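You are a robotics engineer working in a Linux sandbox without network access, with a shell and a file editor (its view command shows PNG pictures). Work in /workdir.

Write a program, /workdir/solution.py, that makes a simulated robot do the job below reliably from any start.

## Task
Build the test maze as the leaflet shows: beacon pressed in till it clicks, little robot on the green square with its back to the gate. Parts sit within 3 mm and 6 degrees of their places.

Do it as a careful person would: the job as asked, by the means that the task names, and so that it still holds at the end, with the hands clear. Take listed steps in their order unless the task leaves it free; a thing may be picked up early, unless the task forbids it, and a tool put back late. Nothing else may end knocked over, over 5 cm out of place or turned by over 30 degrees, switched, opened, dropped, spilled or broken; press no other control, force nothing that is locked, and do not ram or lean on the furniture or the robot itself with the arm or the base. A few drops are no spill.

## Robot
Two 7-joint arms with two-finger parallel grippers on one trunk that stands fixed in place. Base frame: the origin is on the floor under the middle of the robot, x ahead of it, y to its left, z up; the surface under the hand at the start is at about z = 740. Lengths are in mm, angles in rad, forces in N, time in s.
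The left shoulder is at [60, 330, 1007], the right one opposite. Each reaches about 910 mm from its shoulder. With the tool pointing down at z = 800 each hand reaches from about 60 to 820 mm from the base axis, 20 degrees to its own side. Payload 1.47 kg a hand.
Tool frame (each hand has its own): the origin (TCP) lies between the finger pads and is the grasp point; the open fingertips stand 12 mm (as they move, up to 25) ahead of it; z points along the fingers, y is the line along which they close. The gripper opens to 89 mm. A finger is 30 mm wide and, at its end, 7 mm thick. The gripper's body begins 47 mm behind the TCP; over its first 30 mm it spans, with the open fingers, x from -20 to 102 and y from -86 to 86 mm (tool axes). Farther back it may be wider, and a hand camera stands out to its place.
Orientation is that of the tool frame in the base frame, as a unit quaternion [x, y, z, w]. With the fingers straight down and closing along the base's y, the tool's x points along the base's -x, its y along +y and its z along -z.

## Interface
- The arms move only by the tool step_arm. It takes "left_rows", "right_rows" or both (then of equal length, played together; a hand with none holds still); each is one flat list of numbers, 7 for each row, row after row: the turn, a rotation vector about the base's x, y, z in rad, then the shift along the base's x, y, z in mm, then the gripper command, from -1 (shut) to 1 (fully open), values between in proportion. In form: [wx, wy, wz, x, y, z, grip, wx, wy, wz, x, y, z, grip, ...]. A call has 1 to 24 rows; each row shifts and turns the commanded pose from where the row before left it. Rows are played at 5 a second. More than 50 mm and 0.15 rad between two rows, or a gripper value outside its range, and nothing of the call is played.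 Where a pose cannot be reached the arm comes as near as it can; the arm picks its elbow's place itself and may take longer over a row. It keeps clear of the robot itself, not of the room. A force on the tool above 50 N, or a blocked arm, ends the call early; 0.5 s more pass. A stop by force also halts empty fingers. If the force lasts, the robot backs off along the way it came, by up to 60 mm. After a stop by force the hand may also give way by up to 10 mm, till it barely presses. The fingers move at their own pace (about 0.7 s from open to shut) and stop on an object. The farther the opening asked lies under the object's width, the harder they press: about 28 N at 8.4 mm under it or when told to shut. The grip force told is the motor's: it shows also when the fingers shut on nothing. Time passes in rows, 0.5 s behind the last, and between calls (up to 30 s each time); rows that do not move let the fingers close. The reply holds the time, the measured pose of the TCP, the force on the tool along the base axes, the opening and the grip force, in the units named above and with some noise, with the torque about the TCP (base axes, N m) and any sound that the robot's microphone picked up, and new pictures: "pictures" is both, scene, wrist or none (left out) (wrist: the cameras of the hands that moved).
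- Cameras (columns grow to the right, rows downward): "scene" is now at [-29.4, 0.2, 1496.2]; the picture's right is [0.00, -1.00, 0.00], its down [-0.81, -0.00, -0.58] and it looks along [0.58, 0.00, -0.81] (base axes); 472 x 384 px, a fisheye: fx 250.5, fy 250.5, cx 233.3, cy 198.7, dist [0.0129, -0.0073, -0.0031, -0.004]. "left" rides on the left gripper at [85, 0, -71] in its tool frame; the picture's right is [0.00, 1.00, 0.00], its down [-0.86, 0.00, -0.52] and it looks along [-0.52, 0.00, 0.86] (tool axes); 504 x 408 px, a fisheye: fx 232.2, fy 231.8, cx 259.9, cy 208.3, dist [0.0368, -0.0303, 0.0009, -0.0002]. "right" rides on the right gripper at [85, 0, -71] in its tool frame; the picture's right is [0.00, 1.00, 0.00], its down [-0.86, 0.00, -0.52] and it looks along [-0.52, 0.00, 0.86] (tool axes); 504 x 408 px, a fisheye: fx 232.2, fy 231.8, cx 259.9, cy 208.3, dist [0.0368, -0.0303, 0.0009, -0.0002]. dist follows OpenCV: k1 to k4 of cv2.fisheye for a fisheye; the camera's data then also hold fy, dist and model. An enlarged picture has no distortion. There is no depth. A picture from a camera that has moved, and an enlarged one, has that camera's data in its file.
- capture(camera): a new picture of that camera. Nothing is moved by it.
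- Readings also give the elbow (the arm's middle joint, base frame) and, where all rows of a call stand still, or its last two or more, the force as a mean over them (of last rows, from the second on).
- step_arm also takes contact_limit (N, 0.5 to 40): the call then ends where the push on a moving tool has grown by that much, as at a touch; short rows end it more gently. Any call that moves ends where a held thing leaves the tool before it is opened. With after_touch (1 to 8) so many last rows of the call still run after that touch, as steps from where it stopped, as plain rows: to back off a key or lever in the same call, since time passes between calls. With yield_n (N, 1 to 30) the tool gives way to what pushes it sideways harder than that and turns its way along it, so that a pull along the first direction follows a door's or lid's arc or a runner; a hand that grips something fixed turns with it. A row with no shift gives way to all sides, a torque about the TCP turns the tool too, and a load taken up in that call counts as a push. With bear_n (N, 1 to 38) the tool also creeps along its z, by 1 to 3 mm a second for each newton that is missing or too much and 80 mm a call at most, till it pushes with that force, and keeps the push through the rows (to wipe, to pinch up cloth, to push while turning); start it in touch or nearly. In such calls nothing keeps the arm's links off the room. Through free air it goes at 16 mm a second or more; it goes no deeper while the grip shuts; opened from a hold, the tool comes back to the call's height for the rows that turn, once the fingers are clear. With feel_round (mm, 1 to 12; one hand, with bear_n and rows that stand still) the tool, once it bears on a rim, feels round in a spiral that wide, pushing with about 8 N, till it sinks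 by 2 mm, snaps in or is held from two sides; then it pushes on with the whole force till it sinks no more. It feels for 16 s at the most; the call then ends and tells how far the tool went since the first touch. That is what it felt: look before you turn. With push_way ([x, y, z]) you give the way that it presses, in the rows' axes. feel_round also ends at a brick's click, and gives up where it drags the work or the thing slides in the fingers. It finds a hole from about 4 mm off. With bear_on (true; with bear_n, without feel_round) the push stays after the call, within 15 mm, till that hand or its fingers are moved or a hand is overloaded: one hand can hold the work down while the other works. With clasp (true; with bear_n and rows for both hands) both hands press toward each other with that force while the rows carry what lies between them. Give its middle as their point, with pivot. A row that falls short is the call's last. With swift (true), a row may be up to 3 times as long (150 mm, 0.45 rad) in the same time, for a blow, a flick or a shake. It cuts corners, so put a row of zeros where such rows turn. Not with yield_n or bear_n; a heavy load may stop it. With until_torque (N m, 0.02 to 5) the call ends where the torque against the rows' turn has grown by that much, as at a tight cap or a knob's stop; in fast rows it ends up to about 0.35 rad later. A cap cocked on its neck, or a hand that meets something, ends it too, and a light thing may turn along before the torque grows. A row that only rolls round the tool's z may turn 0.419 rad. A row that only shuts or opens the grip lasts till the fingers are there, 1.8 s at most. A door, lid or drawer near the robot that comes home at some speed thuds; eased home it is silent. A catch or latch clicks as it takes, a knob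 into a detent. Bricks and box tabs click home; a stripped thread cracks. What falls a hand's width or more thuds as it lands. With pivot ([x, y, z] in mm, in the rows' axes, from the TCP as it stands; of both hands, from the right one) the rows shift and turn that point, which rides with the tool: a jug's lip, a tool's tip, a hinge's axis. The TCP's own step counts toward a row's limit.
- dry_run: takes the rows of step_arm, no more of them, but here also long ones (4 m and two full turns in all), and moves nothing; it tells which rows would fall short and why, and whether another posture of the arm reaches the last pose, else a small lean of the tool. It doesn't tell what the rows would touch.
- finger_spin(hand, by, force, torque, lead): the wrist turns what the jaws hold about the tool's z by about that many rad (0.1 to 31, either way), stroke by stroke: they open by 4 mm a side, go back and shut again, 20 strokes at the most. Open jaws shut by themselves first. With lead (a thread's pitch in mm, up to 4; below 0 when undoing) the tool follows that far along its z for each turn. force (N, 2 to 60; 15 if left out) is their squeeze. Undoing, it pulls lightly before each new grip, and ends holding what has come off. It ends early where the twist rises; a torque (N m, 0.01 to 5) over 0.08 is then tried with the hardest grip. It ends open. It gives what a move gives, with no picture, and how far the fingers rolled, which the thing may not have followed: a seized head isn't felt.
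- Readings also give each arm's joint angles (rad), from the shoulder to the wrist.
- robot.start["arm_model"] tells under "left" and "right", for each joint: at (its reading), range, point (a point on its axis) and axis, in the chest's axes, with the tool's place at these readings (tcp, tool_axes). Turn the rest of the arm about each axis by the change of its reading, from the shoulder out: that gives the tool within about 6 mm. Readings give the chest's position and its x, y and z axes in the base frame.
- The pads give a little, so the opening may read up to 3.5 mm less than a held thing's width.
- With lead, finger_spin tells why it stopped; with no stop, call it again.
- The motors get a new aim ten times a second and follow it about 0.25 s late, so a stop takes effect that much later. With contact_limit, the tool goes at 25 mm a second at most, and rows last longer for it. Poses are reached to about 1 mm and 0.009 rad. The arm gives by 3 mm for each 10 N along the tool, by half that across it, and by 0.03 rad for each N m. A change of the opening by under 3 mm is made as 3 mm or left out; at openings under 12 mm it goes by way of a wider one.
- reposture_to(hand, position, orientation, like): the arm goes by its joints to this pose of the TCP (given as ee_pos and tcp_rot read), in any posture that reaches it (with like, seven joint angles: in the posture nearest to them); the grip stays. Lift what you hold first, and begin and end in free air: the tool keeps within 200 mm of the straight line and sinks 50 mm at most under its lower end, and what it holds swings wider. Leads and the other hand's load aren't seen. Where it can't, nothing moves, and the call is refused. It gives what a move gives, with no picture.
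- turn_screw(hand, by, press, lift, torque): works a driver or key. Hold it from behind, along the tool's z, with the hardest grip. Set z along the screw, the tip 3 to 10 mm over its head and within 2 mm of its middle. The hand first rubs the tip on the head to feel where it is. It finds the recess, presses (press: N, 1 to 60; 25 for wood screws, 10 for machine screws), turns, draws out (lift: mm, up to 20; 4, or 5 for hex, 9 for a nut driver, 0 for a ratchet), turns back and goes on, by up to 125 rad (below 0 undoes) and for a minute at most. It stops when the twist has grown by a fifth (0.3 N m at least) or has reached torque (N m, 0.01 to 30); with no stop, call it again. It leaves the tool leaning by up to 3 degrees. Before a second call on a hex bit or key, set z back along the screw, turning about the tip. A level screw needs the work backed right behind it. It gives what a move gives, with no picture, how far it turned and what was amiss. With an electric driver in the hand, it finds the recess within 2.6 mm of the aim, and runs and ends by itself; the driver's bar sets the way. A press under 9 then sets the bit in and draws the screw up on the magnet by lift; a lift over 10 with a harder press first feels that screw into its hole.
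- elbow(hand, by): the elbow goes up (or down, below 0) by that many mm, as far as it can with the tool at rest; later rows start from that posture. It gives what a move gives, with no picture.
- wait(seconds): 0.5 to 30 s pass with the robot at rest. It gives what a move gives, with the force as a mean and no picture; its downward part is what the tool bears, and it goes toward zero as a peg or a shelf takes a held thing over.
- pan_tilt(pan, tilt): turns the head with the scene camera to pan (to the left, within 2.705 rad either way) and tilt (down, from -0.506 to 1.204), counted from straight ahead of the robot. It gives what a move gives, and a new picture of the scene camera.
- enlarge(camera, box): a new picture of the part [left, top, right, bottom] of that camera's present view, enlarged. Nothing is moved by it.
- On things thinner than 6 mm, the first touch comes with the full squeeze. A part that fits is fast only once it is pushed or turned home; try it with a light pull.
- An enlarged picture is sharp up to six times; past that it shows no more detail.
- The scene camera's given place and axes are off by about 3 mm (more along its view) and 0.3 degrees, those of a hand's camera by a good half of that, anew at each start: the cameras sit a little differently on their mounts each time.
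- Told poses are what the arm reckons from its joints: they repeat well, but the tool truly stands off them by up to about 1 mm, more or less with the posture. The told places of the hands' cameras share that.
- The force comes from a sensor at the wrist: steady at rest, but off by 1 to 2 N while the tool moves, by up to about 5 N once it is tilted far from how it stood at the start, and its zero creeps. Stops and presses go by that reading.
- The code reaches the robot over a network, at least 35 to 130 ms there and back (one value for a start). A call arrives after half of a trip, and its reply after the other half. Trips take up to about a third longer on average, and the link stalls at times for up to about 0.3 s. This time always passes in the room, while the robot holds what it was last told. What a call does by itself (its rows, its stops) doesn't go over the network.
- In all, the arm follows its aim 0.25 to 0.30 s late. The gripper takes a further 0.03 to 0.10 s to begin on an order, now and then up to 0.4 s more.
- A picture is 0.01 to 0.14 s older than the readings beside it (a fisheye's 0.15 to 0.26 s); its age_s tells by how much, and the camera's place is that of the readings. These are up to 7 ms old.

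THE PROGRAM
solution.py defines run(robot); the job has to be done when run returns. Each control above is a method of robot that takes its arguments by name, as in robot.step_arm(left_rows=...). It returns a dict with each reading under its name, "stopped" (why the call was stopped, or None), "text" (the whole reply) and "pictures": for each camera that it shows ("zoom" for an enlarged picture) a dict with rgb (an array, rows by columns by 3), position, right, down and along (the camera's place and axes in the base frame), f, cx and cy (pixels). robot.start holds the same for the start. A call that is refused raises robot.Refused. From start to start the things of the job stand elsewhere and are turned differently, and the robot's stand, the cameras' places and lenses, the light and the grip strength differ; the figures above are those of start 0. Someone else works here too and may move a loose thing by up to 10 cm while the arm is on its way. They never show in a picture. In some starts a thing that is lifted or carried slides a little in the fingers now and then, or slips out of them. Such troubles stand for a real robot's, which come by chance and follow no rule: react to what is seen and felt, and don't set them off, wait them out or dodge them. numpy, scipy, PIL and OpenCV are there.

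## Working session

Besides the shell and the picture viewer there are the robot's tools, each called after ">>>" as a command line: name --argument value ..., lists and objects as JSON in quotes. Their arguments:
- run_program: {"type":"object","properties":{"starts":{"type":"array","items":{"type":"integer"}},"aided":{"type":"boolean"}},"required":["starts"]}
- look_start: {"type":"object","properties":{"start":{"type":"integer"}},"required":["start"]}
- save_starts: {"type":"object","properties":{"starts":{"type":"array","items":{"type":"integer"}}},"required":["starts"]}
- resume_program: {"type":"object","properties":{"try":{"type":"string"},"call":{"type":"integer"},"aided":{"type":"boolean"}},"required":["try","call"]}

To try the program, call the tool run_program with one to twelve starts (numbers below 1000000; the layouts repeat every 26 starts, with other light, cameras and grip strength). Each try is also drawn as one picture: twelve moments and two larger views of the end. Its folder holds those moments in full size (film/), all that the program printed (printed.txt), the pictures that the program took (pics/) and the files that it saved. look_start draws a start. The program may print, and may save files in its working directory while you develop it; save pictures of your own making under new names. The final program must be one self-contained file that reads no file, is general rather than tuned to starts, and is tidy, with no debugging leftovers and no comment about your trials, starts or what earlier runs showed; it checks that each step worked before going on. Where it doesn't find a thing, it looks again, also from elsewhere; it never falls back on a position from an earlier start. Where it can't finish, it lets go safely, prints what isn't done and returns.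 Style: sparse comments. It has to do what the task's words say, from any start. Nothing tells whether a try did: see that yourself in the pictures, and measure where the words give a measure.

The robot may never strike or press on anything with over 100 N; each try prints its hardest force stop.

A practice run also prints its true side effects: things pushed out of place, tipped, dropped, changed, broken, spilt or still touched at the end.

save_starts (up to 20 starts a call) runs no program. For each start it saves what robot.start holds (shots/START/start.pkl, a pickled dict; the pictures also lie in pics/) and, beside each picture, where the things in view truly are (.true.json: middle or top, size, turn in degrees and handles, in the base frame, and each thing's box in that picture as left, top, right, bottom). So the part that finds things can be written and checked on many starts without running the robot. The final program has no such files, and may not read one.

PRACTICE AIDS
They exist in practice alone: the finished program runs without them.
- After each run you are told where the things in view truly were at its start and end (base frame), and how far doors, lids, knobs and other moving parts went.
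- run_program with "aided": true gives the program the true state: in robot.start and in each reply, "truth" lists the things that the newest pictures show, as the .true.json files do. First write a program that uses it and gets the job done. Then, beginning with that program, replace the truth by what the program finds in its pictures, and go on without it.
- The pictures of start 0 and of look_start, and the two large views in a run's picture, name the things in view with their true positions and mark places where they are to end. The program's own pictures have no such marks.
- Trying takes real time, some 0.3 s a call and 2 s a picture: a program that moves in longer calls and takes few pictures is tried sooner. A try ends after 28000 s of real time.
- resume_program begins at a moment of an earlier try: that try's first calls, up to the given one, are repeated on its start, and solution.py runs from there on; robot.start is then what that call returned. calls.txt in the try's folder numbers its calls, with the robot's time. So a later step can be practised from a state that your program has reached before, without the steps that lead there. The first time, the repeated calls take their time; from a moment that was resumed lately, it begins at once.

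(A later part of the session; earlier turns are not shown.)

```bash
cd /workdir && cat src/60_plan.py src/50_rig.py
```

```text
# ---------------------------------------------------------------- choosing grasps and places

# Where the pads can take a part: a frame whose y is the closing line, the width, the half sizes, a cost,
# and the angle by which the part swings round as the fingers shut.
Face = collections.namedtuple('Face', 'frame width halves cost swing', defaults=(0, 0))
WALL_FACES = [Face(frame((0, 0, 18)), 10, (33, 18)), Face(frame((0, 0, 18)) @ turn(X, 90), 36, (33, 5), 0.3),
              Face(frame((0, 0, 19)) @ turn(Z, 90), 74, (2, 16), 0.8)]
WALL_FACES += [Face(frame((0, 0, 18)), 10, (8, 18), abs(a) / 10, a) for a in (-50, -35, -20, 20, 35, 50)]
FACES = {
    'post': [Face(frame((0, 0, 18)) @ turn(Z, a), 16, (8, 18)) for a in (0, 90)]
    + [Face(frame((0, 0, 13)) @ turn(X, 90), 46, (3.5, 3.5), 1.5)],
    'wall': WALL_FACES,
    'gate': WALL_FACES,
    'beacon': [Face(frame((0, 0, 23.5)) @ turn(Z, a), 24, (1, 23)) for a in range(0, 180, 30)]
    + [Face(frame((0, 0, 26.2)) @ turn(X, 90), 72, (2, 2), 3)],
    'robot': [Face(frame((-6.7, 0, 37)), 24, (14, 14)), Face(frame((-6.7, 0, 31)) @ turn(Z, 90), 30, (11, 20), 0.2)],
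}
LYING = {'post': [turn(Y, 90)], 'wall': [turn(X, 90), turn(X, -90)], 'gate': [turn(X, 90), turn(X, -90)],
         'beacon': [turn(Y, 90)], 'robot': []}
STANDING = {kind: [np.eye(4)] * (kind != 'beacon') for kind in PARTS}
TRUNK = Thing('trunk', np.eye(4), plain_shape(((-200, 110), span(200), (0, 1560)), PLAIN, 500))
GOOD_MOVE, EXTRA_MOVE, CLEAR_HEIGHT = 7.0, 3.0, 105.0
# How far each finger may stand off a part, what that costs, and the least room that it must leave.
OPEN_GAPS = ((8, 0, 1), (5, 0.4, 1), (3, 1.5, 1))
WIDE_GAPS = ((36, 0, 1),)
RELEASE_GAPS = ((5, 0, 1), (3, 0.3, 1), (1.3, 0.8, 0))


class Batch:
    """Arrays of equal length that are filtered together."""

    def __init__(self, **arrays):
        self.__dict__.update(arrays)

    def __getitem__(self, index):
        return Batch(**{name: array[index] for name, array in vars(self).items()})

    def __len__(self):
        return len(self.cost)

    def feasible(self):
        return self[np.isfinite(self.cost)]

    def thinned(self, count):
        """A sample that favours the cheap ones."""
        return self[np.argsort(self.cost - 3 * np.log(RNG.random(len(self))) * RNG.random(len(self)))[:count]]

    def best_of(self, groups):
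        order = np.argsort(self.cost)
        return self[order[np.sort(np.unique(groups[order], return_index=True)[1])]]

    @staticmethod
    def joined(batches):
        return Batch(**{name: np.concatenate([getattr(b, name) for b in batches]) for name in vars(batches[0])})


def unless(fine, cost):
    return np.where(fine, cost, np.inf)


def way_up(tools):
    """The steepest direction in the plane of the pads."""
    return unit(Z - tools[..., 2:3, 1] * tools[..., :3, 1])


def face_grasps(kind, pose, index):
    """Tool poses that take a part by one pair of faces, with a cost for how weakly they hold it."""
    local, width, halves, penalty, _ = FACES[kind][index]
    face = pose @ local
    grid = combinations(*(np.linspace(-h, h, max(2, round(h / 1.3) + 1)) for h in halves))
    heights = (2, 3.5, 5.5, 8, 11, 14, 18, 22, 26, 30, 35, 40, 46)
    batches = []
    for sign, tilt in itertools.product((1, -1), range(-50, 76, 5)):
        up = way_up(face)
        across = np.cross(up, sign * face[:3, 1])
        R = np.array([across, sign * face[:3, 1], -up]).T @ spin(1, np.radians(tilt))
        points = grid @ face[:3, [0, 2]].T
        low = ((apply(pose, SHAPES[kind].corners) - face[:3, 3]) @ up).min() + 15 * abs(R[:, 0] @ up)
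        reach = np.ceil((abs(points @ across).max() + 8) / 4) * 4
        tips = combinations(np.arange(-reach, reach + 1, 4), heights) @ [across, up] + low * up
        x, z = ((points @ R[:, k]) - (tips @ R[:, k])[:, None] for k in (0, 2))
        depth = np.minimum(15 - abs(x), np.minimum(-z, 34 + z))
        keep = depth.max(1) > 3.5
        tips, depth = tips[keep], depth[keep]
        shares = (depth > 0) / (depth > 0).sum(1, keepdims=True)
        middles = shares @ points
        spread = np.sqrt(np.maximum(shares @ (points ** 2).sum(1) - (middles ** 2).sum(1), 0))
        cost = (penalty + 1.5 * ramp(depth.max(1), 13, 3) ** 2 + 2 * ramp(spread, 9, 2) ** 2 + 0.04 * norm(middles)
                + 0.5 * (tilt / 60) ** 2 + 3 * face[2, 1] ** 2)
        batches.append(Batch(tool=frame(face[:3, 3] + tips - fingertip(width) * R[:, 2], R), cost=cost,
                             width=np.full(len(cost), width), family=np.full(len(cost), 1000 * index + 200 * sign + tilt)))
    return Batch.joined(batches)


class Trouble(Exception):
    """A step didn't work; the job goes on from what can be seen."""


class Move:
    """One hand takes a part with a grasp (the tool's pose in the part's frame) and sets it down at a target."""

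    def __init__(self, kind, hand, pick, target, cost):
        self.kind, self.hand, self.target, self.cost, self.goal = kind, hand, target, cost, None
        self.grasp, self.width, self.swing = pick.grasp, pick.width, pick.swing

    def tool_at(self, pose):
        return pose @ turn(Z, self.swing) @ self.grasp


class Planner:
    def __init__(self, arms, scene, parked):
        self.arms, self.scene = arms, scene
        self.idle, self.taken = {}, []
        for hand, other in zip(HANDS, HANDS[::-1]):
            centres, radii = arms[other].spheres(parked[other])
            extents = [[span(0.8 * r, c) for c in centre] for centre, r in zip(centres, radii)]
            extents.append([span(h, c) for c, h in zip(arms[other].tool(parked[other])[:3, 3] + 70 * Z, (95, 105, 95))])
            self.idle[hand] = Thing('arm', np.eye(4), Shape([block(*extents[0], PLAIN)], extents, 100))

    def arm_clearance(self, hand, joints, others):
        centres, radii = self.arms[hand].spheres(joints)
        gaps = np.minimum(distance(centres, others + [TRUNK, self.idle[hand]]), centres[..., 2] - self.scene.table)
        return (gaps - radii).min(-1)

    def reach(self, hand, tools, others, lift=CLEAR_HEIGHT):
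        """A posture for each tool pose from which the hand can rise, and its cost."""
        if not len(tools):
            return np.zeros((0, 7)), np.zeros(0)
        joints, cost = self.arms[hand].postures(tools)
        gaps = self.arm_clearance(hand, joints, others)
        cost = unless(gaps > 5, 0.6 * cost + 2 * ramp(gaps, 35, 5) ** 2)
        fine = np.isfinite(cost)
        if lift and fine.any():
            cost[fine] += unless(self.arms[hand].follow(joints[fine], shifted(tools[fine], lift * way_up(tools[fine])), 3)[1], 0)
        return joints, cost

    def table_cost(self, tools, width):
        boxes, halves = hand_boxes(width)
        gaps = bottoms(tools[:, None] @ boxes, halves) - self.scene.table
        pads, body = gaps[:, :4].min(1), gaps[:, 4:].min(1)
        return unless((pads > 1) & (body > 3), 0.3 * ramp(pads, 5, 1) + 2 * ramp(body, 12, 3) ** 2)

    def room(self, tools, width, others, gaps):
        """For each tool pose the best gap to leave beside the part, and the cost of the room there and above."""
        best, cost, todo = np.zeros(len(tools)), np.full(len(tools), np.inf), np.arange(len(tools))
        for gap, penalty, least in gaps:
            todo = todo[cost[todo] > penalty]
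            boxes, halves = hand_boxes(width, gap)
            free = clearance(tools[todo, None] @ boxes, halves, others, 8.0, 110 * way_up(tools[todo]))
            trial = unless(free > least, penalty + 5 * ramp(free, 8, 0) ** 2)
            better = trial < cost[todo]
            best[todo[better]], cost[todo[better]] = gap, trial[better]
            todo = todo[free > gaps[-1][0] - gap - 1]
        return best, cost

    def picks(self, part, others, askew=False):
        """The grasps that can take a part where it is, each with its cost for either hand. Square ones if there are any."""
        kind, batches = part.kind, []
        askew_too = askew and abs(part.pose[2, 2]) > 0.95
        usable = [(i, face) for i, face in enumerate(FACES[kind])
                  if abs((part.pose @ face.frame)[2, 1]) < 0.75 and (askew_too or not face.swing)]
        for index, face in usable:
            pose, width = part.pose @ turn(Z, face.swing), face.width
            batch = face_grasps(kind, pose, index)
            batch.cost += self.table_cost(batch.tool, width)
            batch = batch.feasible().thinned(8000 // len(usable))
            boxes, halves = hand_boxes(width + 3)
            palm = boxes_of((span(16), span(width / 2), (-60, fingertip(width) - 42)))
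            body = Thing(kind, nearest_twin(kind, pose, pose @ face.frame))
            fits = clearance(batch.tool[:, None] @ np.vstack([boxes, palm[0]]), np.vstack([halves, palm[1]]), [body], 2.0)
            batch = batch[(fits > 1) & (not face.swing or part_clearance(kind, shifted(pose, 4 * Z)[None], others)[0] > 2)]
            batch.cost += self.room(batch.tool, width, others, WIDE_GAPS if face.swing else OPEN_GAPS)[1]
            batch.grasp, batch.swing = inverse(pose) @ batch.tool, np.full(len(batch), face.swing)
            batches.append(batch.feasible())
        picks = Batch.joined(batches)
        picks.cost += 2.5 * ramp(-picks.tool[:, 2, 0], 0.2, 0.75)
        for missed in part.misses:
            picks.cost += 3 * (norm(difference(picks.tool, missed)[1]) < 0.4) if len(picks) else 0
        picks.cost += 4 * (part_clearance(part.kind, shifted(part.pose, 6 * Z)[None], others, sweep=80 * Z) < -2.5)
        cells = np.c_[picks.family, np.round(picks.tool[:, :3, 3] / 25)]
        _, leaders, cell = np.unique(cells, axis=0, return_index=True, return_inverse=True)
        picks.ease = np.stack([self.reach(hand, picks.tool[leaders], others)[1][cell.ravel()] for hand in HANDS], 1)
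        picks = picks[np.isfinite(picks.ease).any(1)]
        return picks if len(picks) or askew else self.picks(part, others, True)

    def moves(self, kind, picks, targets, others, final):
        """The best move to each target that has one, cheapest first."""
        i, t = np.nonzero(targets[:, 2, :3] @ picks.grasp[:, :3, 2].T < -0.22)[::-1]
        pairs = Batch(pick=i, target=t, cost=picks.cost[i] + picks.ease[i].min(1)).thinned(60000)
        tools, widths = targets[pairs.target] @ picks.grasp[pairs.pick], picks.width[pairs.pick]
        pairs.cost += 0.5 * (np.arccos(-tools[:, 2, 2].clip(-1, 1)) / 1.05) ** 2 + 3 * tools[:, 2, 1] ** 2
        if final:
            pairs.cost += unless(widths < 31, 2 * ramp(tools[:, 2, 0], 0.3, 0.9))
        for width in np.unique(widths):
            pairs.cost[widths == width] += self.table_cost(tools[widths == width], width)
        pairs = pairs.feasible().thinned(5000)
        tools, widths = targets[pairs.target] @ picks.grasp[pairs.pick], picks.width[pairs.pick]
        for width in np.unique(widths):
            pairs.cost[widths == width] += self.room(tools[widths == width], width, others, RELEASE_GAPS)[1]
        pairs = pairs.feasible()
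        pairs = pairs.best_of(picks.family[pairs.pick] * len(targets) + pairs.target)[:1200]
        options = []
        for k in range(len(HANDS)):
            option = pairs[np.isfinite(picks.ease[pairs.pick, k])]
            ease = picks.ease[option.pick]
            option.cost += ease[:, k] - ease.min(1)
            option.cost += self.reach(HANDS[k], targets[option.target] @ picks.grasp[option.pick], others)[1]
            option.hand = np.full(len(option), k)
            options.append(option.feasible())
        best = Batch.joined(options)
        best = best.best_of(best.target)
        return [Move(kind, HANDS[k], picks[i], targets[t], cost)
                for k, i, t, cost in zip(best.hand, best.pick, best.target, best.cost)]

    def spots(self, kind, rests, others):
        """Resting poses in open places on the table."""
        grid = combinations(np.arange(350, 720, 25), np.arange(-450, 451, 25), [self.scene.table + 8])
        free = distance(grid, others)
        cost = unless(free > 48, 3 * ramp(free, 120, 48) ** 2 + norm((grid[:, :2] - (420, 0)) * (1, 0.6)) / 200)
        for spot in self.taken:
            cost[norm(grid - spot) < 90] = np.inf
        chosen = []
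        while np.isfinite(cost).any() and len(chosen) < 6:
            chosen.append(grid[cost.argmin()])
            cost[norm(grid - chosen[-1]) < 130] = np.inf
        poses = [frame(spot) @ turn(Z, yaw) @ rest @ frame(-SHAPES[kind].middle)
                 for spot in chosen for rest in rests for yaw in np.arange(0, 360, 30) + RNG.uniform(0, 30)]
        return np.array([shifted(pose, (self.scene.table - lowest(kind, pose)) * Z) for pose in poses]).reshape(-1, 4, 4)

    def set_asides(self, kind, picks, others, rests):
        return self.moves(kind, picks, self.spots(kind, rests, others), others, False)

    def unloading(self, load, pose, others):
        """A move that sets a held part down in the open: at rest if it can, else as it hangs."""
        picks = Batch(grasp=load.grasp[None], width=np.array([load.width]), family=np.zeros(1, int), cost=np.zeros(1),
                      swing=np.zeros(1), ease=unless(np.array([HANDS]) == load.hand, 0))
        for rests in (STANDING[load.kind] + LYING[load.kind], [frame(R=pose[:3, :3])]):
            for move in self.set_asides(load.kind, picks, others, rests):
                return move
        raise Trouble(f'there is no place for the {load.kind}')

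    def route(self, part, place, others, stops=2):
        """The cheapest series of moves found that brings a part to its place, and its cost."""
        kind, picks = part.kind, self.picks(part, others)
        targets = twins(kind, place)[::15 if kind == 'beacon' else 1]
        best = self.moves(kind, picks, targets, others, True)[:1]
        cost = best[0].cost if best else np.inf
        for rests, further in ((STANDING, 0), (LYING, 0), (LYING, 1))[:3 if stops > 1 else stops]:
            if cost < GOOD_MOVE or (further and cost < 3 * GOOD_MOVE):
                break
            found = 0
            for move in self.set_asides(kind, picks, others, rests[kind])[:12]:
                if move.cost + EXTRA_MOVE + 1 > cost or found > 1:
                    break
                rest, rest_cost = self.route(Thing(kind, move.target), place, others, further)
                found += bool(rest)
                if move.cost + EXTRA_MOVE + rest_cost < cost:
                    best, cost = [move] + rest, move.cost + EXTRA_MOVE + rest_cost
        return best, cost

    def clear_level(self, loaded):
        """The height to keep above: a load goes just over the tallest part, an empty hand where it sees well."""
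        tops = [apply(thing.pose, thing.shape.corners)[:, 2].max() for thing in self.scene.parts + [self.scene.board]]
        return max(max(tops) + 20, self.scene.table + CLEAR_HEIGHT * (not loaded))

    def hover(self, hand, tool, width, load=None):
        """The posture above a tool pose, with the hand and its load clear of all that is low."""
        boxes, halves = hand_boxes(width)
        low = bottoms(tool @ boxes, halves).min()
        if load:
            low = min(low, lowest(load.kind, tool @ inverse(load.grasp)))
        up, arm = way_up(tool), self.arms[hand]
        above = shifted(tool, up * max(20, self.clear_level(load) - low) / up[2])
        joints, cost = arm.postures(np.array([tool, above]))
        followed, fine = arm.follow(joints[:1], above[None])
        if not np.isfinite(cost[0]) or not (fine[0] or np.isfinite(cost[1])):
            raise Trouble('a pose is out of reach')
        return followed[0] if fine[0] else joints[1]

    def tracks(self, hand, start, end, final, body, others):
        """Low, short series of tool poses from one posture toward another, after which the hand can go on to `final`."""
        arm, shares = self.arms[hand], np.linspace(0, 1, 24)[:, None]
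        curved = arm.tool(start + shares * (end - start))
        shift, twist = difference(curved[-1], curved[0])
        line = curved[0, :3, 3] + shares * shift
        for tools in (frame(line, rotation(shares * twist) @ curved[0, :3, :3]), frame(line, curved[:, :3, :3]), curved):
            low = bottoms(tools[:, None] @ body[0], body[1]).min(1)
            tools[:, 2, 3] += np.linspace(low[0], low[-1], len(low)) - low
            joints, fine = [start], clearance(tools[:, None] @ body[0], body[1], others + [TRUNK, self.idle[hand]]).min() > 6
            for tool in [*tools[1:], final] if fine else []:
                (posture,), (reached,) = arm.follow(joints[-1][None], tool[None], 3)
                joints.append(posture)
                fine &= reached
            if fine and self.arm_clearance(hand, np.array(joints), others).min() > 3:
                yield tools

    def passable(self, hand, starts, ends, body, others):
        """The room round the arm and a body in the tool's frame along straight joint motions; the tool's track."""
        shares = np.linspace(0, 1, 25)[:, None]
        joints = starts[:, None] * (1 - shares) + ends[:, None] * shares
        tools = self.arms[hand].tool(joints)
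        boxes = tools.reshape(-1, 1, 4, 4) @ body[0]
        gaps = np.minimum(clearance(boxes, body[1], others + [TRUNK, self.idle[hand]], 20.0),
                          bottoms(boxes, body[1]).min(1) - self.scene.table - 60).reshape(len(starts), -1)
        gaps = np.minimum(gaps, self.arm_clearance(hand, joints, others))
        return gaps, tools[..., :3, 3]

    def path(self, hand, start, end, body, others, direct=True):
        """Postures to pass through on the way from one to another."""
        arm = self.arms[hand]
        vias = (start + end) / 2 + RNG.standard_normal((400, 7)) * RNG.uniform(0.05, 0.7, (400, 1))
        vias = vias[np.argsort(norm(vias - start) + norm(vias - end))]
        vias = np.vstack([(start + end) / 2, vias[arm.margin(vias) > 0.2]])[0 if direct else 1:]
        for some in np.split(vias, [1, 20, 80, 200]):
            legs = [self.passable(hand, np.tile(q, (len(some), 1)), some, body, others) for q in (start, end)]
            fine = np.ones(len(some), bool)
            for gaps, points in legs:
                fine &= (gaps >= np.minimum(18, gaps[:, :1] - 1 + 0.1 * norm(points - points[:, :1]))).all(1)
            if fine.any():
                via = some[fine.argmax()]
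                stops = [start, end] if np.allclose(via, (start + end) / 2) else [start, via, end]
                return [q for a, b in zip(stops, stops[1:]) for q in self.pieces(arm, a, b)]
        raise Trouble('the arm has no free way')

    def pieces(self, arm, start, end):
        """A joint motion cut up so that the tool keeps near a straight line in each piece."""
        shares = np.linspace(0, 1, 13)[:, None]
        points = arm.tool(start + shares * (end - start))[:, :3, 3]
        off = points - (points[0] + shares * (points[-1] - points[0]))
        if norm(off).max() < 130 and points[:, 2].min() > points[[0, -1], 2].min() - 30:
            return [end]
        return self.pieces(arm, start, (start + end) / 2) + self.pieces(arm, (start + end) / 2, end)


# ---------------------------------------------------------------- the robot

def camera_pose(picture):
    axes = np.array([picture['right'], picture['down'], picture['along']], float).T
    return frame(picture['position'], Rotation.from_matrix(axes).as_matrix())


def finger_outline(width):
    """The edges of the open fingers that the hand's camera sees against the background."""
    tip, half = fingertip(width), width / 2 + 0.45
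    extents = [(span(15), (s * half, s * (half + 7.3)), (tip - PAD_LENGTH, tip)) for s in (-1, 1)]
    shape = Shape([block(*extent, DARK) for extent in extents], extents, spacing=1.0)
    x, y, z = shape.edges[:, 0], abs(shape.edges[:, 1]) - half, shape.edges[:, 2] - tip
    inner = (y < 0.1) & (((x < -14.9) & (abs(z + 18) < 15)) | ((z > -0.1) & (abs(x) < 11)))
    shape.edges = shape.edges[inner | ((y > 7.2) & (x > 14.9) & (abs(z + 8) < 5))]
    return shape


class Rig:
    """The robot's latest readings, its cameras and its plain motions."""

    def __init__(self, robot):
        self.robot, self.now = robot, dict(robot.start)
        self.arms = {hand: Arm(hand, robot.start) for hand in HANDS}
        self.lenses = dict(robot.start['pictures'])
        self.mounts = {hand: inverse(self.tool(hand)) @ camera_pose(self.lenses[hand]) for hand in HANDS}
        self.gains = {camera: np.ones(3, np.float32) for camera in self.lenses}
        self.openings = {hand: self.width(hand) for hand in HANDS}
        self.aims = {hand: self.tool(hand) for hand in HANDS}
        self.clicks = 0

    def call(self, control, **arguments):
        reply = getattr(self.robot, control)(**arguments)
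        self.now.update(reply)
        self.clicks += any(sound in str(reply.get('heard')) for sound in ('snap', 'click'))
        return reply

    def tool(self, hand):
        return frame(self.now[hand + '_ee_pos'], Rotation.from_quat(self.now[hand + '_tcp_rot']).as_matrix())

    def joints(self, hand):
        return np.array(self.now[hand + '_joint angles'], float)

    def width(self, hand):
        return float(self.now[hand + '_width'])

    def force(self, hand):
        return np.array(self.now[hand + '_wrist_force'], float)

    def aim_head(self, pan, tilt):
        self.lenses['scene'] = self.call('pan_tilt', pan=pan, tilt=tilt)['pictures']['scene']

    def camera(self, name):
        return self.tool(name) @ self.mounts[name] if name in HANDS else camera_pose(self.lenses[name])

    def look(self, camera, points):
        """An enlarged picture that holds as many of the points as the camera can see."""
        lens = self.lenses[camera]
        rays = unit(apply(inverse(self.camera(camera)), points))
        middle = unit(rays.mean(0))
        aside = rays - np.outer(rays @ middle, middle)
        rays = middle + unit(aside) * np.tan(np.minimum(np.arccos((rays @ middle).clip(-1, 1)), 0.7))[:, None]
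        p = np.clip(rays[:, :2] / np.maximum(rays[:, 2:], 0.01), (-1.8, -1.1), (1.8, 1.1))
        angle = np.arctan(norm(p))
        uv = unit(p) * (angle * np.polyval([*lens['dist'][::-1], 1], angle ** 2) * lens['f'])[:, None]
        uv += (lens['cx'], lens['cy'])
        size = np.array(lens['rgb'].shape[1::-1])
        low = np.clip(uv.min(0) - 3, 0, size - 40)
        high = np.clip(uv.max(0) + 3, low + 40, size)
        picture = self.call('enlarge', camera=camera, box=[int(v) for v in (*low, *high)])['pictures']['zoom']
        view = View(picture['rgb'] * (self.gains[camera] / np.float32(255)),
                    self.camera(camera), picture['f'], (picture['cx'], picture['cy']))
        view.hand = [Hand(self.tool(camera), self.width(camera))] if camera in HANDS else []
        return view

    def calibrate(self, hand):
        """Finds where a hand's camera truly sits, from the open fingers. Says whether they showed well."""
        tool, shape = self.tool(hand), finger_outline(self.width(hand))
        views = [self.look(hand, apply(tool, s.points + 5 * unit(s.points - s.points.mean(0)))) for s in shape.solids]
        for view in views:
            view.image, view.hand = np.sqrt(view.image), []
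        matcher = Matcher(views, tool[:3, 3], 200, 0.5).choose(shape, 200, tool)
        camera = self.camera(hand)
        tries = np.array([matcher.climb(shape, tool, (2, 2, 4, 0, 0, 0), 7, 400, camera[:3, :3]) for _ in range(3)])
        seen, share = refine(shape, tries[matcher.rate(tries)[0].argmax()], views, [], tool,
                             (2, 2, 4, 0.17, 0.17, 0.17), camera[:3, :3], camera[:3, 3], reach=1.0)
        if share > 0.75:
            self.mounts[hand] = inverse(seen) @ camera
        return share > 0.75

    def rows(self, hand, moves):
        grip = np.clip(2 * self.openings[hand] / FULL_OPEN - 1, -1, 1)
        return {hand + '_rows': np.c_[moves, np.full(len(moves), grip)].ravel().tolist()}

    def play(self, hand, moves, **options):
        """Plays rows of turn and shift, and keeps track of the commanded pose. Gives why it was stopped, if it was."""
        for some in np.split(moves, range(24, len(moves), 24)):
            stopped = self.call('step_arm', **self.rows(hand, some), **options)['stopped']
            aim, tool = self.aims[hand], self.tool(hand)
            for move in some:
                aim = nudged(aim, np.roll(move, 3), aim[:3, 3])
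            lost = stopped or 'bear_n' in options or apart(aim, tool) > (25 if 'contact_limit' in options else 4)
            self.aims[hand] = tool if lost else aim
            if lost:
                return stopped
        return None

    def rest(self, hand, rows=1, **options):
        return self.play(hand, np.zeros((rows, 6)), **options)

    def glide(self, hand, *poses, pace=40.0, **options):
        """Moves straight from pose to pose, by at most `pace` mm a row, with a short rest at each."""
        moves = []
        for start, end in zip((self.aims[hand], *poses), poses):
            move = np.hstack(difference(end, start)[::-1])
            count = int(max(1, np.ceil(norm(move[3:]) / pace), np.ceil(norm(move[:3]) / np.clip(pace / 150, 0.04, 0.12))))
            moves += [move / count] * count + [np.zeros(6)]
        return self.play(hand, np.array(moves), **options)

    def shift(self, hand, vector, **options):
        return self.glide(hand, shifted(self.aims[hand], vector), **options)

    def ease(self, hand):
        """Takes off what push is left after a touch."""
        if apart(self.aims[hand], self.tool(hand)) > 1.5:
            self.glide(hand, self.tool(hand), pace=4)

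    def can_trace(self, hand, poses):
        moves = np.hstack(difference(poses[1:], poses[:-1])[::-1])
        return 'every row is in reach' in self.robot.dry_run(**self.rows(hand, moves))['text']

    def trace(self, hand, poses, pace):
        """Moves a hand through poses, easing in and out."""
        poses = np.vstack([self.aims[hand][None], poses[1:]])
        shifts, twists = difference(poses[1:], poses[:-1])
        marks = np.r_[0, np.cumsum(np.maximum(norm(shifts) / pace, norm(twists) / 0.11) + 1e-6)]
        paces = np.r_[0.3, 0.7, np.ones(int(marks[-1])), 0.7, 0.3]
        places = np.interp(np.r_[0, np.cumsum(paces)] / paces.sum() * marks[-1], marks, np.arange(len(marks)))
        legs = np.minimum(places.astype(int), len(shifts) - 1)
        shares = (places - legs)[:, None]
        poses = frame(poses[legs, :3, 3] + shares * shifts[legs], rotation(shares * twists[legs]) @ poses[legs, :3, :3])
        poses = np.vstack([poses, poses[-1:]])
        return self.play(hand, np.hstack(difference(poses[1:], poses[:-1])[::-1]))

    def grip(self, hand, opening):
        self.openings[hand] = min(opening, FULL_OPEN)
        self.rest(hand, 3)

    def open(self, hand):
        if self.width(hand) < FULL_OPEN - 1.5:
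            self.grip(hand, FULL_OPEN)

    def reposture(self, hand, joints):
        pose = self.arms[hand].tool(joints)
        stopped = self.call('reposture_to', hand=hand, position=pose[:3, 3].tolist(), like=joints.tolist(),
                            orientation=Rotation.from_matrix(pose[:3, :3]).as_quat().tolist())['stopped']
        self.aims[hand] = self.tool(hand) if stopped else pose
        return stopped
```

```bash
cd /workdir && sed -n 328,380p src/70_job.py; cat src/45_scene.py
```

```text
    def come_near(self, hand, tool):
        """Lowers the open hand toward a pose as far as it stays well clear of everything."""
        boxes, halves = hand_boxes(FULL_OPEN)
        swept = [np.concatenate(pair) for pair in zip((boxes, halves), boxes_of((span(16), span(45), (-50, 25))))]
        up = way_up(tool)
        poses = shifted(tool, up * np.arange(10, (self.rig.aims[hand] - tool)[2, 3], 5)[:, None] / up[2])
        free = clearance(poses[:, None] @ swept[0], swept[1], self.scene.things(), 10, 110 * up) > 7
        if free.any() and self.descend(hand, poses[free.argmax()]) > 1:
            raise Trouble('the hand met something')

    def let_go(self):
        """Opens the fingers as far as there is room, and rises. Gives the part as it was left."""
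        move, part, rig = self.load, self.held()[0], self.rig
        (gap,), _ = self.planner.room(rig.tool(move.hand)[None], move.width, self.scene.things(), RELEASE_GAPS)
        self.load = None
        rig.grip(move.hand, move.width + 2 * max(gap, RELEASE_GAPS[-1][0]))
        log('  release', gap, rig.width(move.hand))
        self.scene.parts.append(part)
        self.rise(move.hand, 8)
        rig.open(move.hand)
        return part

    def set_down(self):
        """Lowers the load onto the table, if its spot is still free."""
        move, scene = self.load, self.scene
        spot = Thing(move.kind, move.target).middle
        self.inspect(move.hand, spot, 90)
        known = self.measure_load()
        tool = move.target @ move.grasp
        free = min(part_clearance(move.kind, move.target[None], scene.parts)[0],
                   clearance((tool @ self.body(move.hand)[0])[None], self.body(move.hand)[1], scene.parts)[0]) > 3
        if not free or (self.descend(move.hand, shifted(tool, 8 * Z), 5) > 2 and known):
            self.planner.taken.append(spot)
            raise Trouble(f'something is in the way of the {move.kind}')
        self.measure_load()
        self.descend(move.hand, shifted(move.target @ move.grasp, -5 * Z), 3, 1)

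    def put(self):
        move, hand, self.reviewed = self.load, self.load.hand, False
        self.carry(move.target @ move.grasp)
        if move.goal is None:
            self.set_down()
            self.inspect(hand, self.let_go().middle, 90)
        else:
            clicks = self.rig.clicks
            self.insert()
            if move.kind == 'beacon':
                self.clicked = self.rig.clicks > clicks
            self.presses[spot_of(move.goal)] = 0
            self.check_place(hand, self.let_go(), move.goal)

    def unload(self):
        self.rise(self.load.hand)
# ---------------------------------------------------------------- what stands on the table

WALL_RESTS = [np.eye(4), turn(X, 90), turn(X, 180), turn(Y, 90)]
RESTS = {'post': [np.eye(4), turn(Y, 90), turn(Y, 180)], 'wall': WALL_RESTS, 'gate': WALL_RESTS[:2] + WALL_RESTS[3:],
         'beacon': [np.eye(4), turn(Y, 90)],
         'robot': [np.eye(4), turn(X, 107), turn(X, -107), turn(Y, -90), turn(Y, 113)]}
SHOWN_BY = {GREY: ('post', 'wall'), RED: ('post', 'wall'), GREEN: ('gate',), YELLOW: ('beacon',), BLUE: ('robot',)}


def balance(view):
    """Gains that make the table neutral; they are applied to the view."""
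    pixels = np.log(view.image[(view.valid > 0.5) & (view.known.max(2) == 0)][::20] + 0.01)
    tints = pixels - pixels[:, 1:2]
    tint = np.median(tints, 0)
    for spread in (0.1, 0.06, 0.04):
        tint = np.median(tints[norm(tints - tint) <= max(spread, norm(tints - tint).min())], 0)
    gains = np.exp(-tint).astype(np.float32)
    view.image *= gains
    return gains


def locate(kind, views, poses, spread, others=()):
    """The best of these poses of a large thing, refined; None if it doesn't fit."""
    shape, places = SHAPES[kind], apply(poses, SHAPES[kind].middle[None])[:, 0]
    matcher = Matcher(views, places.mean(0), shape.radius + norm(np.ptp(places, axis=0)) / 2, 3.5)
    starts = distinct(matcher.choose(shape, 200, poses[len(poses) // 2]).best(poses)[:100], 5, 4)
    middle = apply(starts[0], shape.middle[None])[0]
    matcher = Matcher(views, middle, shape.radius + 30, 1.5).choose(shape, 400, starts[0], others)
    pose = matcher.best(np.array([matcher.climb(shape, start, (4, 4, 0, 0, 0, 2), 6) for start in starts]))[0]
    pose, _ = refine(shape, pose, views, others, pose, spread, reach=2.5)
    score, most = matcher.rate(pose[None])
    return Thing(kind, pose) if score[0] > 0.35 * most[0] else None


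def lowest(kind, pose):
    return apply(pose, SHAPES[kind].corners)[..., 2].min(-1)


class Scene:
    """The fixtures and the parts, as last seen."""

    def __init__(self, board):
        self.board, self.fixtures, self.parts = board, [board], []
        self.table = board.pose[2, 3] - SLAB
        self.limits = np.array([(250, 950), (-650, 650)])

    def loose(self, kind=None):
        return [part for part in self.parts if part.goal is None and kind in (None, part.kind)]

    def placed(self, kind=None):
        return [part for part in self.parts if part.goal is not None and kind in (None, part.kind)]

    def lacking(self):
        return [kind for kind, count in PARTS.items() if sum(part.kind == kind for part in self.parts) < count]

    def on_board(self, part):
        return (abs(apply(inverse(self.board.pose), part.middle[None])[0, :2]) < (1.5 * PITCH + 8, 2 * PITCH + 8)).all()

    def move_board(self, pose):
        self.board.pose = pose
        for part in self.placed():
            part.pose = pose @ part.goal

    def things(self, *but):
        return [thing for thing in self.fixtures + self.parts if thing not in but]

    def find_fixtures(self, views):
        x, y, _ = self.board.pose[:3, 3]
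        for view in views:
            view.known[:] = 0
            view.mark([self.board] + view.hand)
        grid = combinations(np.arange(150, 300, 5) + x, np.arange(-252, 253, 7) + y, [self.table + 5], range(-8, 9, 2))
        poses = frame(grid[:, :3]) @ turn(Z, grid[:, 3]) @ turn(Y, 30)
        found = [locate('leaflet', views, poses, (3, 3, 0.3, 0.05, 0.3, 2), self.fixtures)]
        for kind in ('wall holder', 'post holder'):
            grid = combinations(np.arange(-80, 81, 10) + x, np.arange(-420, 421, 7) + y, [self.table], range(-20, 21, 5))
            found.append(locate(kind, views, frame(grid[:, :3]) @ turn(Z, grid[:, 3]), (3, 3, 0.1, 0.03, 0.03, 2)))
            for view in views:
                view.mark(filter(None, found), 3)
        self.fixtures = list({thing.kind: thing for thing in self.fixtures + found if thing}.values())

    def find_edges(self, view):
        """Notes how far the table reaches to either side."""
        colours = colour_maps(blur(view.image, 2))
        plain = (colours.max(2) < 0.3) & (view.valid > 0.5)
        columns = np.flatnonzero(plain.sum(0) > 0.15 * len(plain))
        ends = view.on_level([(columns[-1], 0), (columns[0], 0)], self.table)[:, 1]
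        self.limits[1] = ends + (10, -10)

    def support(self, points):
        """The height of what lies under each point."""
        heights = np.full(len(points), self.table)
        for thing in self.fixtures:
            if thing.kind != 'leaflet':
                box, half = thing.pose @ thing.shape.boxes[0], thing.shape.halves[0]
                over = (abs(apply(inverse(box), points)[:, :2]) < half[:2]).all(1)
                heights[over] = box[2, 3] + half[2]
        return heights

    def gap_under(self, kind, poses):
        """How far each pose is above the table, the board or a holder."""
        corners = apply(poses, SHAPES[kind].corners)
        return (corners[..., 2] - self.support(corners.reshape(-1, 3)).reshape(corners.shape[:-1])).min(-1)

    def guesses(self, kind, colour, view, uv, count, tumbled):
        """Poses of a part that put a spot of this colour on a pixel: at rest, or lying anyhow."""
        shape, rests = SHAPES[kind], np.array(RESTS[kind])
        odds = np.r_[4, 4, np.ones(len(rests) - 2)] if kind != 'robot' else np.r_[6, np.ones(len(rests) - 1)]
        poses = turn(Z, RNG.uniform(0, 360, count)) @ rests[RNG.choice(len(rests), count, p=odds / odds.sum())]
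        raised = RNG.choice([0, 6, SLAB], count, p=[0.4, 0.2, 0.4]).astype(float)
        if tumbled:
            poses = frame(R=Rotation.from_quat(RNG.standard_normal((count, 4))).as_matrix())
            raised += RNG.uniform(-HEIGHT, HEIGHT, count).clip(0) * (raised == SLAB)
        spots = shape.spots[shape.spots[:, 7] == colour]
        spots = spots[RNG.choice(len(spots), count, p=spots[:, 6] / spots[:, 6].sum())]
        offsets, normals = ((poses[:, :3, :3] @ spots[:, k:k + 3, None])[..., 0] for k in (0, 3))
        ray, heights = view.rays(uv), offsets[:, 2] - lowest(kind, poses)
        poses[:, :3, 3] = view.eye + ray * ((self.table + raised + heights - view.eye[2]) / ray[2])[:, None] - offsets
        under = self.support(apply(poses, shape.middle[None])[:, 0]) - self.table
        return poses[(normals @ ray < 0.2) & np.where(under > 0, raised >= under - 2, raised <= 6 * tumbled)]

    def fit(self, kind, pose, views, spread, others):
        """A part fitted from a rough pose, with its score and the share of the most that it could score."""
        shape, part = SHAPES[kind], Thing(kind, pose)
        radius = shape.radius + 3 * spread[0]
        matcher = Matcher(views, part.middle, radius, 0.9)
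        patches = [patch for patch in (view.patch(part.middle, radius, 0.2) for view in views) if patch]
        if not matcher.layers:
            return part
        eye = min(patches, key=lambda patch: patch.grain(part.middle)).eye

        def rated(start, play):
            pose, share = refine(shape, start, patches, others, start, play)
            score, most = matcher.choose(shape, 250, pose, others).rate(pose[None])
            return (score[0] / most[0] + share) / 2, score[0], pose

        climbed = matcher.choose(shape, 120, pose, others).climb(shape, pose, spread, 6, 200)
        best = max((rated(start, (2, 2, 2, 3, 3, 5)) for start in (pose, climbed)), key=lambda fit: fit[0])
        level = self.grounded(kind, self.upright(kind, best[2]), eye)
        if level is not None:
            climbed = matcher.choose(shape, 120, level, others).climb(shape, level, (1.5, 1.5, 0, 0, 0, 3), 4, 120)
            resting = max((rated(start, (2, 2, 0.4, 0.1, 0.1, 5)) for start in (level, climbed)), key=lambda fit: fit[0])
            propped = part_clearance(kind, shifted(resting[2], 5 * Z)[None], others)[0] < 1.5
            if resting[0] > best[0] - (0.04 if propped else 0.2):
                best = resting
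        part.quality, part.score, pose = best
        grounded = self.grounded(kind, pose, eye)
        part.pose = pose if grounded is None or abs(grounded - pose)[2, 3] < 1 else grounded
        if part_clearance(kind, part.pose[None], others)[0] > 3:
            afloat, tipping = self.gap_under(kind, part.pose) > 3, level is None and kind != 'robot'
            part.quality *= 0.5 if afloat else 0.7 if tipping else 1.0
        if kind == 'beacon':
            part.pose = min(twins(kind, part.pose), key=lambda twin: twin[2, 0])
        return part

    @staticmethod
    def upright(kind, pose):
        """The pose turned level, if that changes it little."""
        ups = [Z, unit(pose[2, :3] * (1, 1, 0))] if kind == 'beacon' else [Z, -Z, X, -X, Y, -Y]
        up = pose[:3, :3] @ max(ups, key=lambda u: pose[2, :3] @ u)
        if up[2] < np.cos(np.radians(25)):
            return None
        return nudged(pose, np.r_[0, 0, 0, unit(np.cross(up, Z)) * np.arccos(min(up[2], 1))],
                      apply(pose, SHAPES[kind].middle[None])[0])

    def grounded(self, kind, pose, eye):
        """The pose moved along the line of sight until it touches the ground, if the eye could mistake the two."""
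        if pose is None:
            return None
        sight = eye - apply(pose, SHAPES[kind].middle[None])[0]
        shift = -self.gap_under(kind, pose) * sight / max(sight[2], 1)
        return shifted(pose, shift) if norm(shift) < 1.5 + 0.035 * norm(sight) else None

    def explain(self, colour, view, uv, views):
        """The part that best accounts for a colour at a pixel, if any does."""
        point = view.on_level(uv, self.table + 25)
        matcher, parts = Matcher(views, point, 95, 1.6), []
        for tumbled in (False, True):
            trials = []
            for kind in SHOWN_BY[colour]:
                if tumbled and kind not in self.lacking():
                    continue
                shape, spread = SHAPES[kind], (3, 3, 3, 10, 10, 10) if tumbled else (3, 3, 2, 4, 4, 8)
                guesses = self.guesses(kind, colour, view, uv, 30000 if tumbled else 8000, tumbled)
                poses = matcher.choose(shape, 110).best(guesses)[:400]
                poses = poses[part_clearance(kind, poses, self.things()) > -7]
                for _ in range(6 if tumbled else 3):
                    if len(poses):
                        pose = matcher.climb(shape, poses[0], spread, 5, 120)
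                        trials.append((matcher.rate(pose[None])[0][0], kind, pose))
                        moves = norm(apply(poses, shape.middle[None])[:, 0] - apply(poses[0], shape.middle[None]))
                        poses = poses[(moves > 8) | (poses[:, :3, 2] @ poses[0, :3, 2] < 0.8)]
            trials = sorted(trials, key=lambda trial: -trial[0])
            parts += [self.fit(kind, pose, views, (1.5, 1.5, 2, 4, 4, 4), self.things())
                      for score, kind, pose in trials[:3 + 2 * tumbled] if score > max(50, 0.7 * trials[0][0])]
            parts = [part for part in parts if part.quality > (0.5 if colour == GREY else 0.28)
                     and part.score > 120 and self.plausible(part)]
            best = max(parts, key=lambda part: part.score * part.quality, default=None)
            if (best and best.quality > 0.65) or not trials or trials[0][0] < 120:
                break
        return best

    def plausible(self, part):
        """Whether a part is over the table and isn't inside something else."""
        place = part.middle[:2]
        body = (part.pose @ part.shape.boxes[:1])[None]
        return (((self.limits[:, 0] < place) & (place < self.limits[:, 1])).all()
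                and lowest(part.kind, part.pose) > self.table - 5
                and clearance(body, part.shape.halves[0], self.things(part))[0] > -5)

    def discover(self, views, held=(), within=None):
        """Adds parts for the colours that no known thing accounts for."""
        for view in views:
            view.known[:] = 0
            view.mark(self.things() + view.hand + list(held), 2.5)
        found, tried = [], []
        for colours, least in (((BLUE, YELLOW, GREEN), 0.45), ((RED,), 0.6), ((RED,), 0.22), ((GREY,), 0.6)):
            for view in views:
                for colour, uv in self.peaks(view, colours, least):
                    point = view.on_level(uv, self.table + 25)
                    known = view.known[int(uv[1]), int(uv[0]), colour]
                    if known or (within and not within(point)) or any(norm(point - p) < 14 and c == colour and v is view for c, v, p in tried):
                        continue
                    tried.append((colour, view, point))
                    part = self.explain(colour, view, uv, views)
                    if part:
                        self.parts.append(part)
                        found.append(part)
                        for other in views:
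                            other.mark([part], 2.5)
        return found

    def visible(self, thing, view, others):
        """The share of a thing's near side that a view shows."""
        spots = thing.shape.spots[::max(1, len(thing.shape.spots) // 300)]
        spots = spots[((apply(inverse(thing.pose), view.eye[None]) - spots[:, :3]) * spots[:, 3:6]).sum(1) > 0]
        points = apply(thing.pose, spots[:, :3])
        own = ~blocked(spots[:, :3], apply(inverse(thing.pose), view.eye[None])[0], thing.shape.planes, -0.02)
        return in_sight(thing.shape, thing.pose, spots[own, :3], view, others).mean() if view.shows(points).any() else 0.0

    def follow_fixtures(self, view, held):
        """Puts the fixtures where a close view has them."""
        for thing in self.fixtures:
            others = self.things(thing) + list(held)
            if thing.kind != 'leaflet' and self.visible(thing, view, others) > 0.12:
                matcher = Matcher([view], thing.middle, thing.shape.radius, 1.0).choose(thing.shape, 300, thing.pose, others)
                pose = matcher.climb(thing.shape, thing.pose, (2, 2, 0, 0, 0, 0), 4, 100)
                pose, share = refine(thing.shape, pose, [view], others, thing.pose, (1, 1, 0.01, 0.01, 0.01, 0.1))
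                if share > 0.5:
                    thing.pose = pose
        self.move_board(self.board.pose)

    def follow_board(self, views, held=(), search=2.5):
        """Where some views from one place have the board; None if it doesn't show well."""
        board, others = self.board, self.parts + list(held)
        matcher = Matcher(views, board.middle, board.shape.radius, 1.0).choose(board.shape, 400, board.pose, others)
        steps = np.linspace(-2 * search, 2 * search, 13)
        pose = matcher.best(shifted(board.pose, combinations(steps, steps, [0])))[0]
        pose = matcher.climb(board.shape, pose, (search / 3, search / 3, search, 0, 0, 0.2), 5, 120,
                             sight_axes(board.middle - views[0].eye, Y))
        fits = [refine(board.shape, start, views, others, start, (3, 3, 3, 0.3, 0.3, 0.4)) for start in (board.pose, pose)]
        pose, share = max(fits, key=lambda fit: fit[1])
        log('  board', (pose - board.pose)[:3, 3], np.degrees(difference(pose, board.pose)[1]), '%.2f %.2f' % (fits[0][1], fits[1][1]))
        return pose if share > 0.45 else None

    def seated(self, part, goal, views):
        """Whether some views show a part in its place."""
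        place, others, shape = self.board.pose @ goal, self.things(part), part.shape
        matcher = Matcher(views, apply(place, shape.middle[None])[0], shape.radius + 15, 0.5)
        pose = matcher.choose(shape, 250, place, others, tint=0.2).climb(shape, place, (0.7, 0.7, 2, 1, 1, 1))
        fits = [refine(shape, start, views, others, place, (1, 1, 1, 1.5, 1.5, 2), reach=1.0) for start in (place, pose)]
        pose, share = fits[int(fits[1][1] > fits[0][1] + 0.05)]
        off, turned = misfit(part.kind, pose, place)
        log(' placed', part.kind, (pose - place)[:3, 3], '%.1f %.1f' % (off, turned), '%.2f %.2f' % (fits[0][1], fits[1][1]))
        return share > 0.45 and off < 2.5 and turned < 4.5

    def update(self, view, point, radius, held=()):
        """Brings the loose parts round a point up to date from a close view: refitted, gone or newly seen."""
        def within(place):
            return norm((place - point)[:2]) < radius + 25 and unit(view.eye - place)[2] > 0.3

        self.follow_fixtures(view, held)
        seen, doubtful = [], []
        for part in self.loose():
            others = self.things(part) + list(held)
            share = self.visible(part, view, others)
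            if share > 0.35 and within(part.middle):
                view.known[:] = 0
                view.mark(others + view.hand, 1.0)
                again = self.fit(part.kind, part.pose, [view], (2.5, 2.5, 1, 2, 2, 4), others)
                if again.quality > 0.4:
                    part.pose, part.quality = again.pose, again.quality
                    seen.append(part)
                if again.quality < 0.65:
                    doubtful.append((part, again.quality > 0.4 or share < 0.6))
        self.parts = [part for part in self.parts if part not in dict(doubtful)]
        found = self.discover([view], held, within)
        for part, credible in doubtful:
            heirs = [new for new in found if norm(new.middle - part.middle) < 20]
            for heir in heirs:
                heir.misses = part.misses
                if part in seen and heir.kind == part.kind and heir.quality < part.quality:
                    heir.pose, heir.quality = part.pose, part.quality
            if credible and not heirs:
                self.parts.append(part)
        self.trim(seen + found)

    def trim(self, seen=()):
        """Forgets parts beyond the number of their kind: first those that a part now seen may have been."""
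        for kind, count in PARTS.items():
            while sum(part.kind == kind for part in self.parts) > count and self.loose(kind):
                fresh = [part.middle for part in seen if part.kind == kind]
                self.parts.remove(min(self.loose(kind), key=lambda part: part.quality + (
                    3 if part in seen else min([norm(part.middle - p) / 100 for p in fresh] + [2]))))

    def peaks(self, view, colours, least):
        """Pixels in the middle of unexplained patches of these colours, the strongest first."""
        centre = view.on_level(view.size / 2, self.table)
        coarse = view.patch(centre, 3000, 1.3)
        evidence, found = np.maximum(coarse.evidence(), 0), []
        grain = coarse.grain(centre)
        for colour in colours:
            strength = blur(evidence[..., colour], 3.2 / grain) * (evidence[..., colour] > 0.5)
            for v, u in np.argwhere((strength > least) & (strength >= grown(strength, int(10 / grain)))):
                uv = (np.array([u, v]) - coarse.centre) * view.focal / coarse.focal + view.centre
                x, y, _ = view.on_level(uv, self.table + 15)
                if self.limits[0, 0] < x < self.limits[0, 1] and self.limits[1, 0] < y < self.limits[1, 1]:
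                    found.append((strength[v, u], colour, np.clip(uv, 0, view.size - 1)))
        return [peak[1:] for peak in sorted(found, key=lambda peak: -peak[0])]
```

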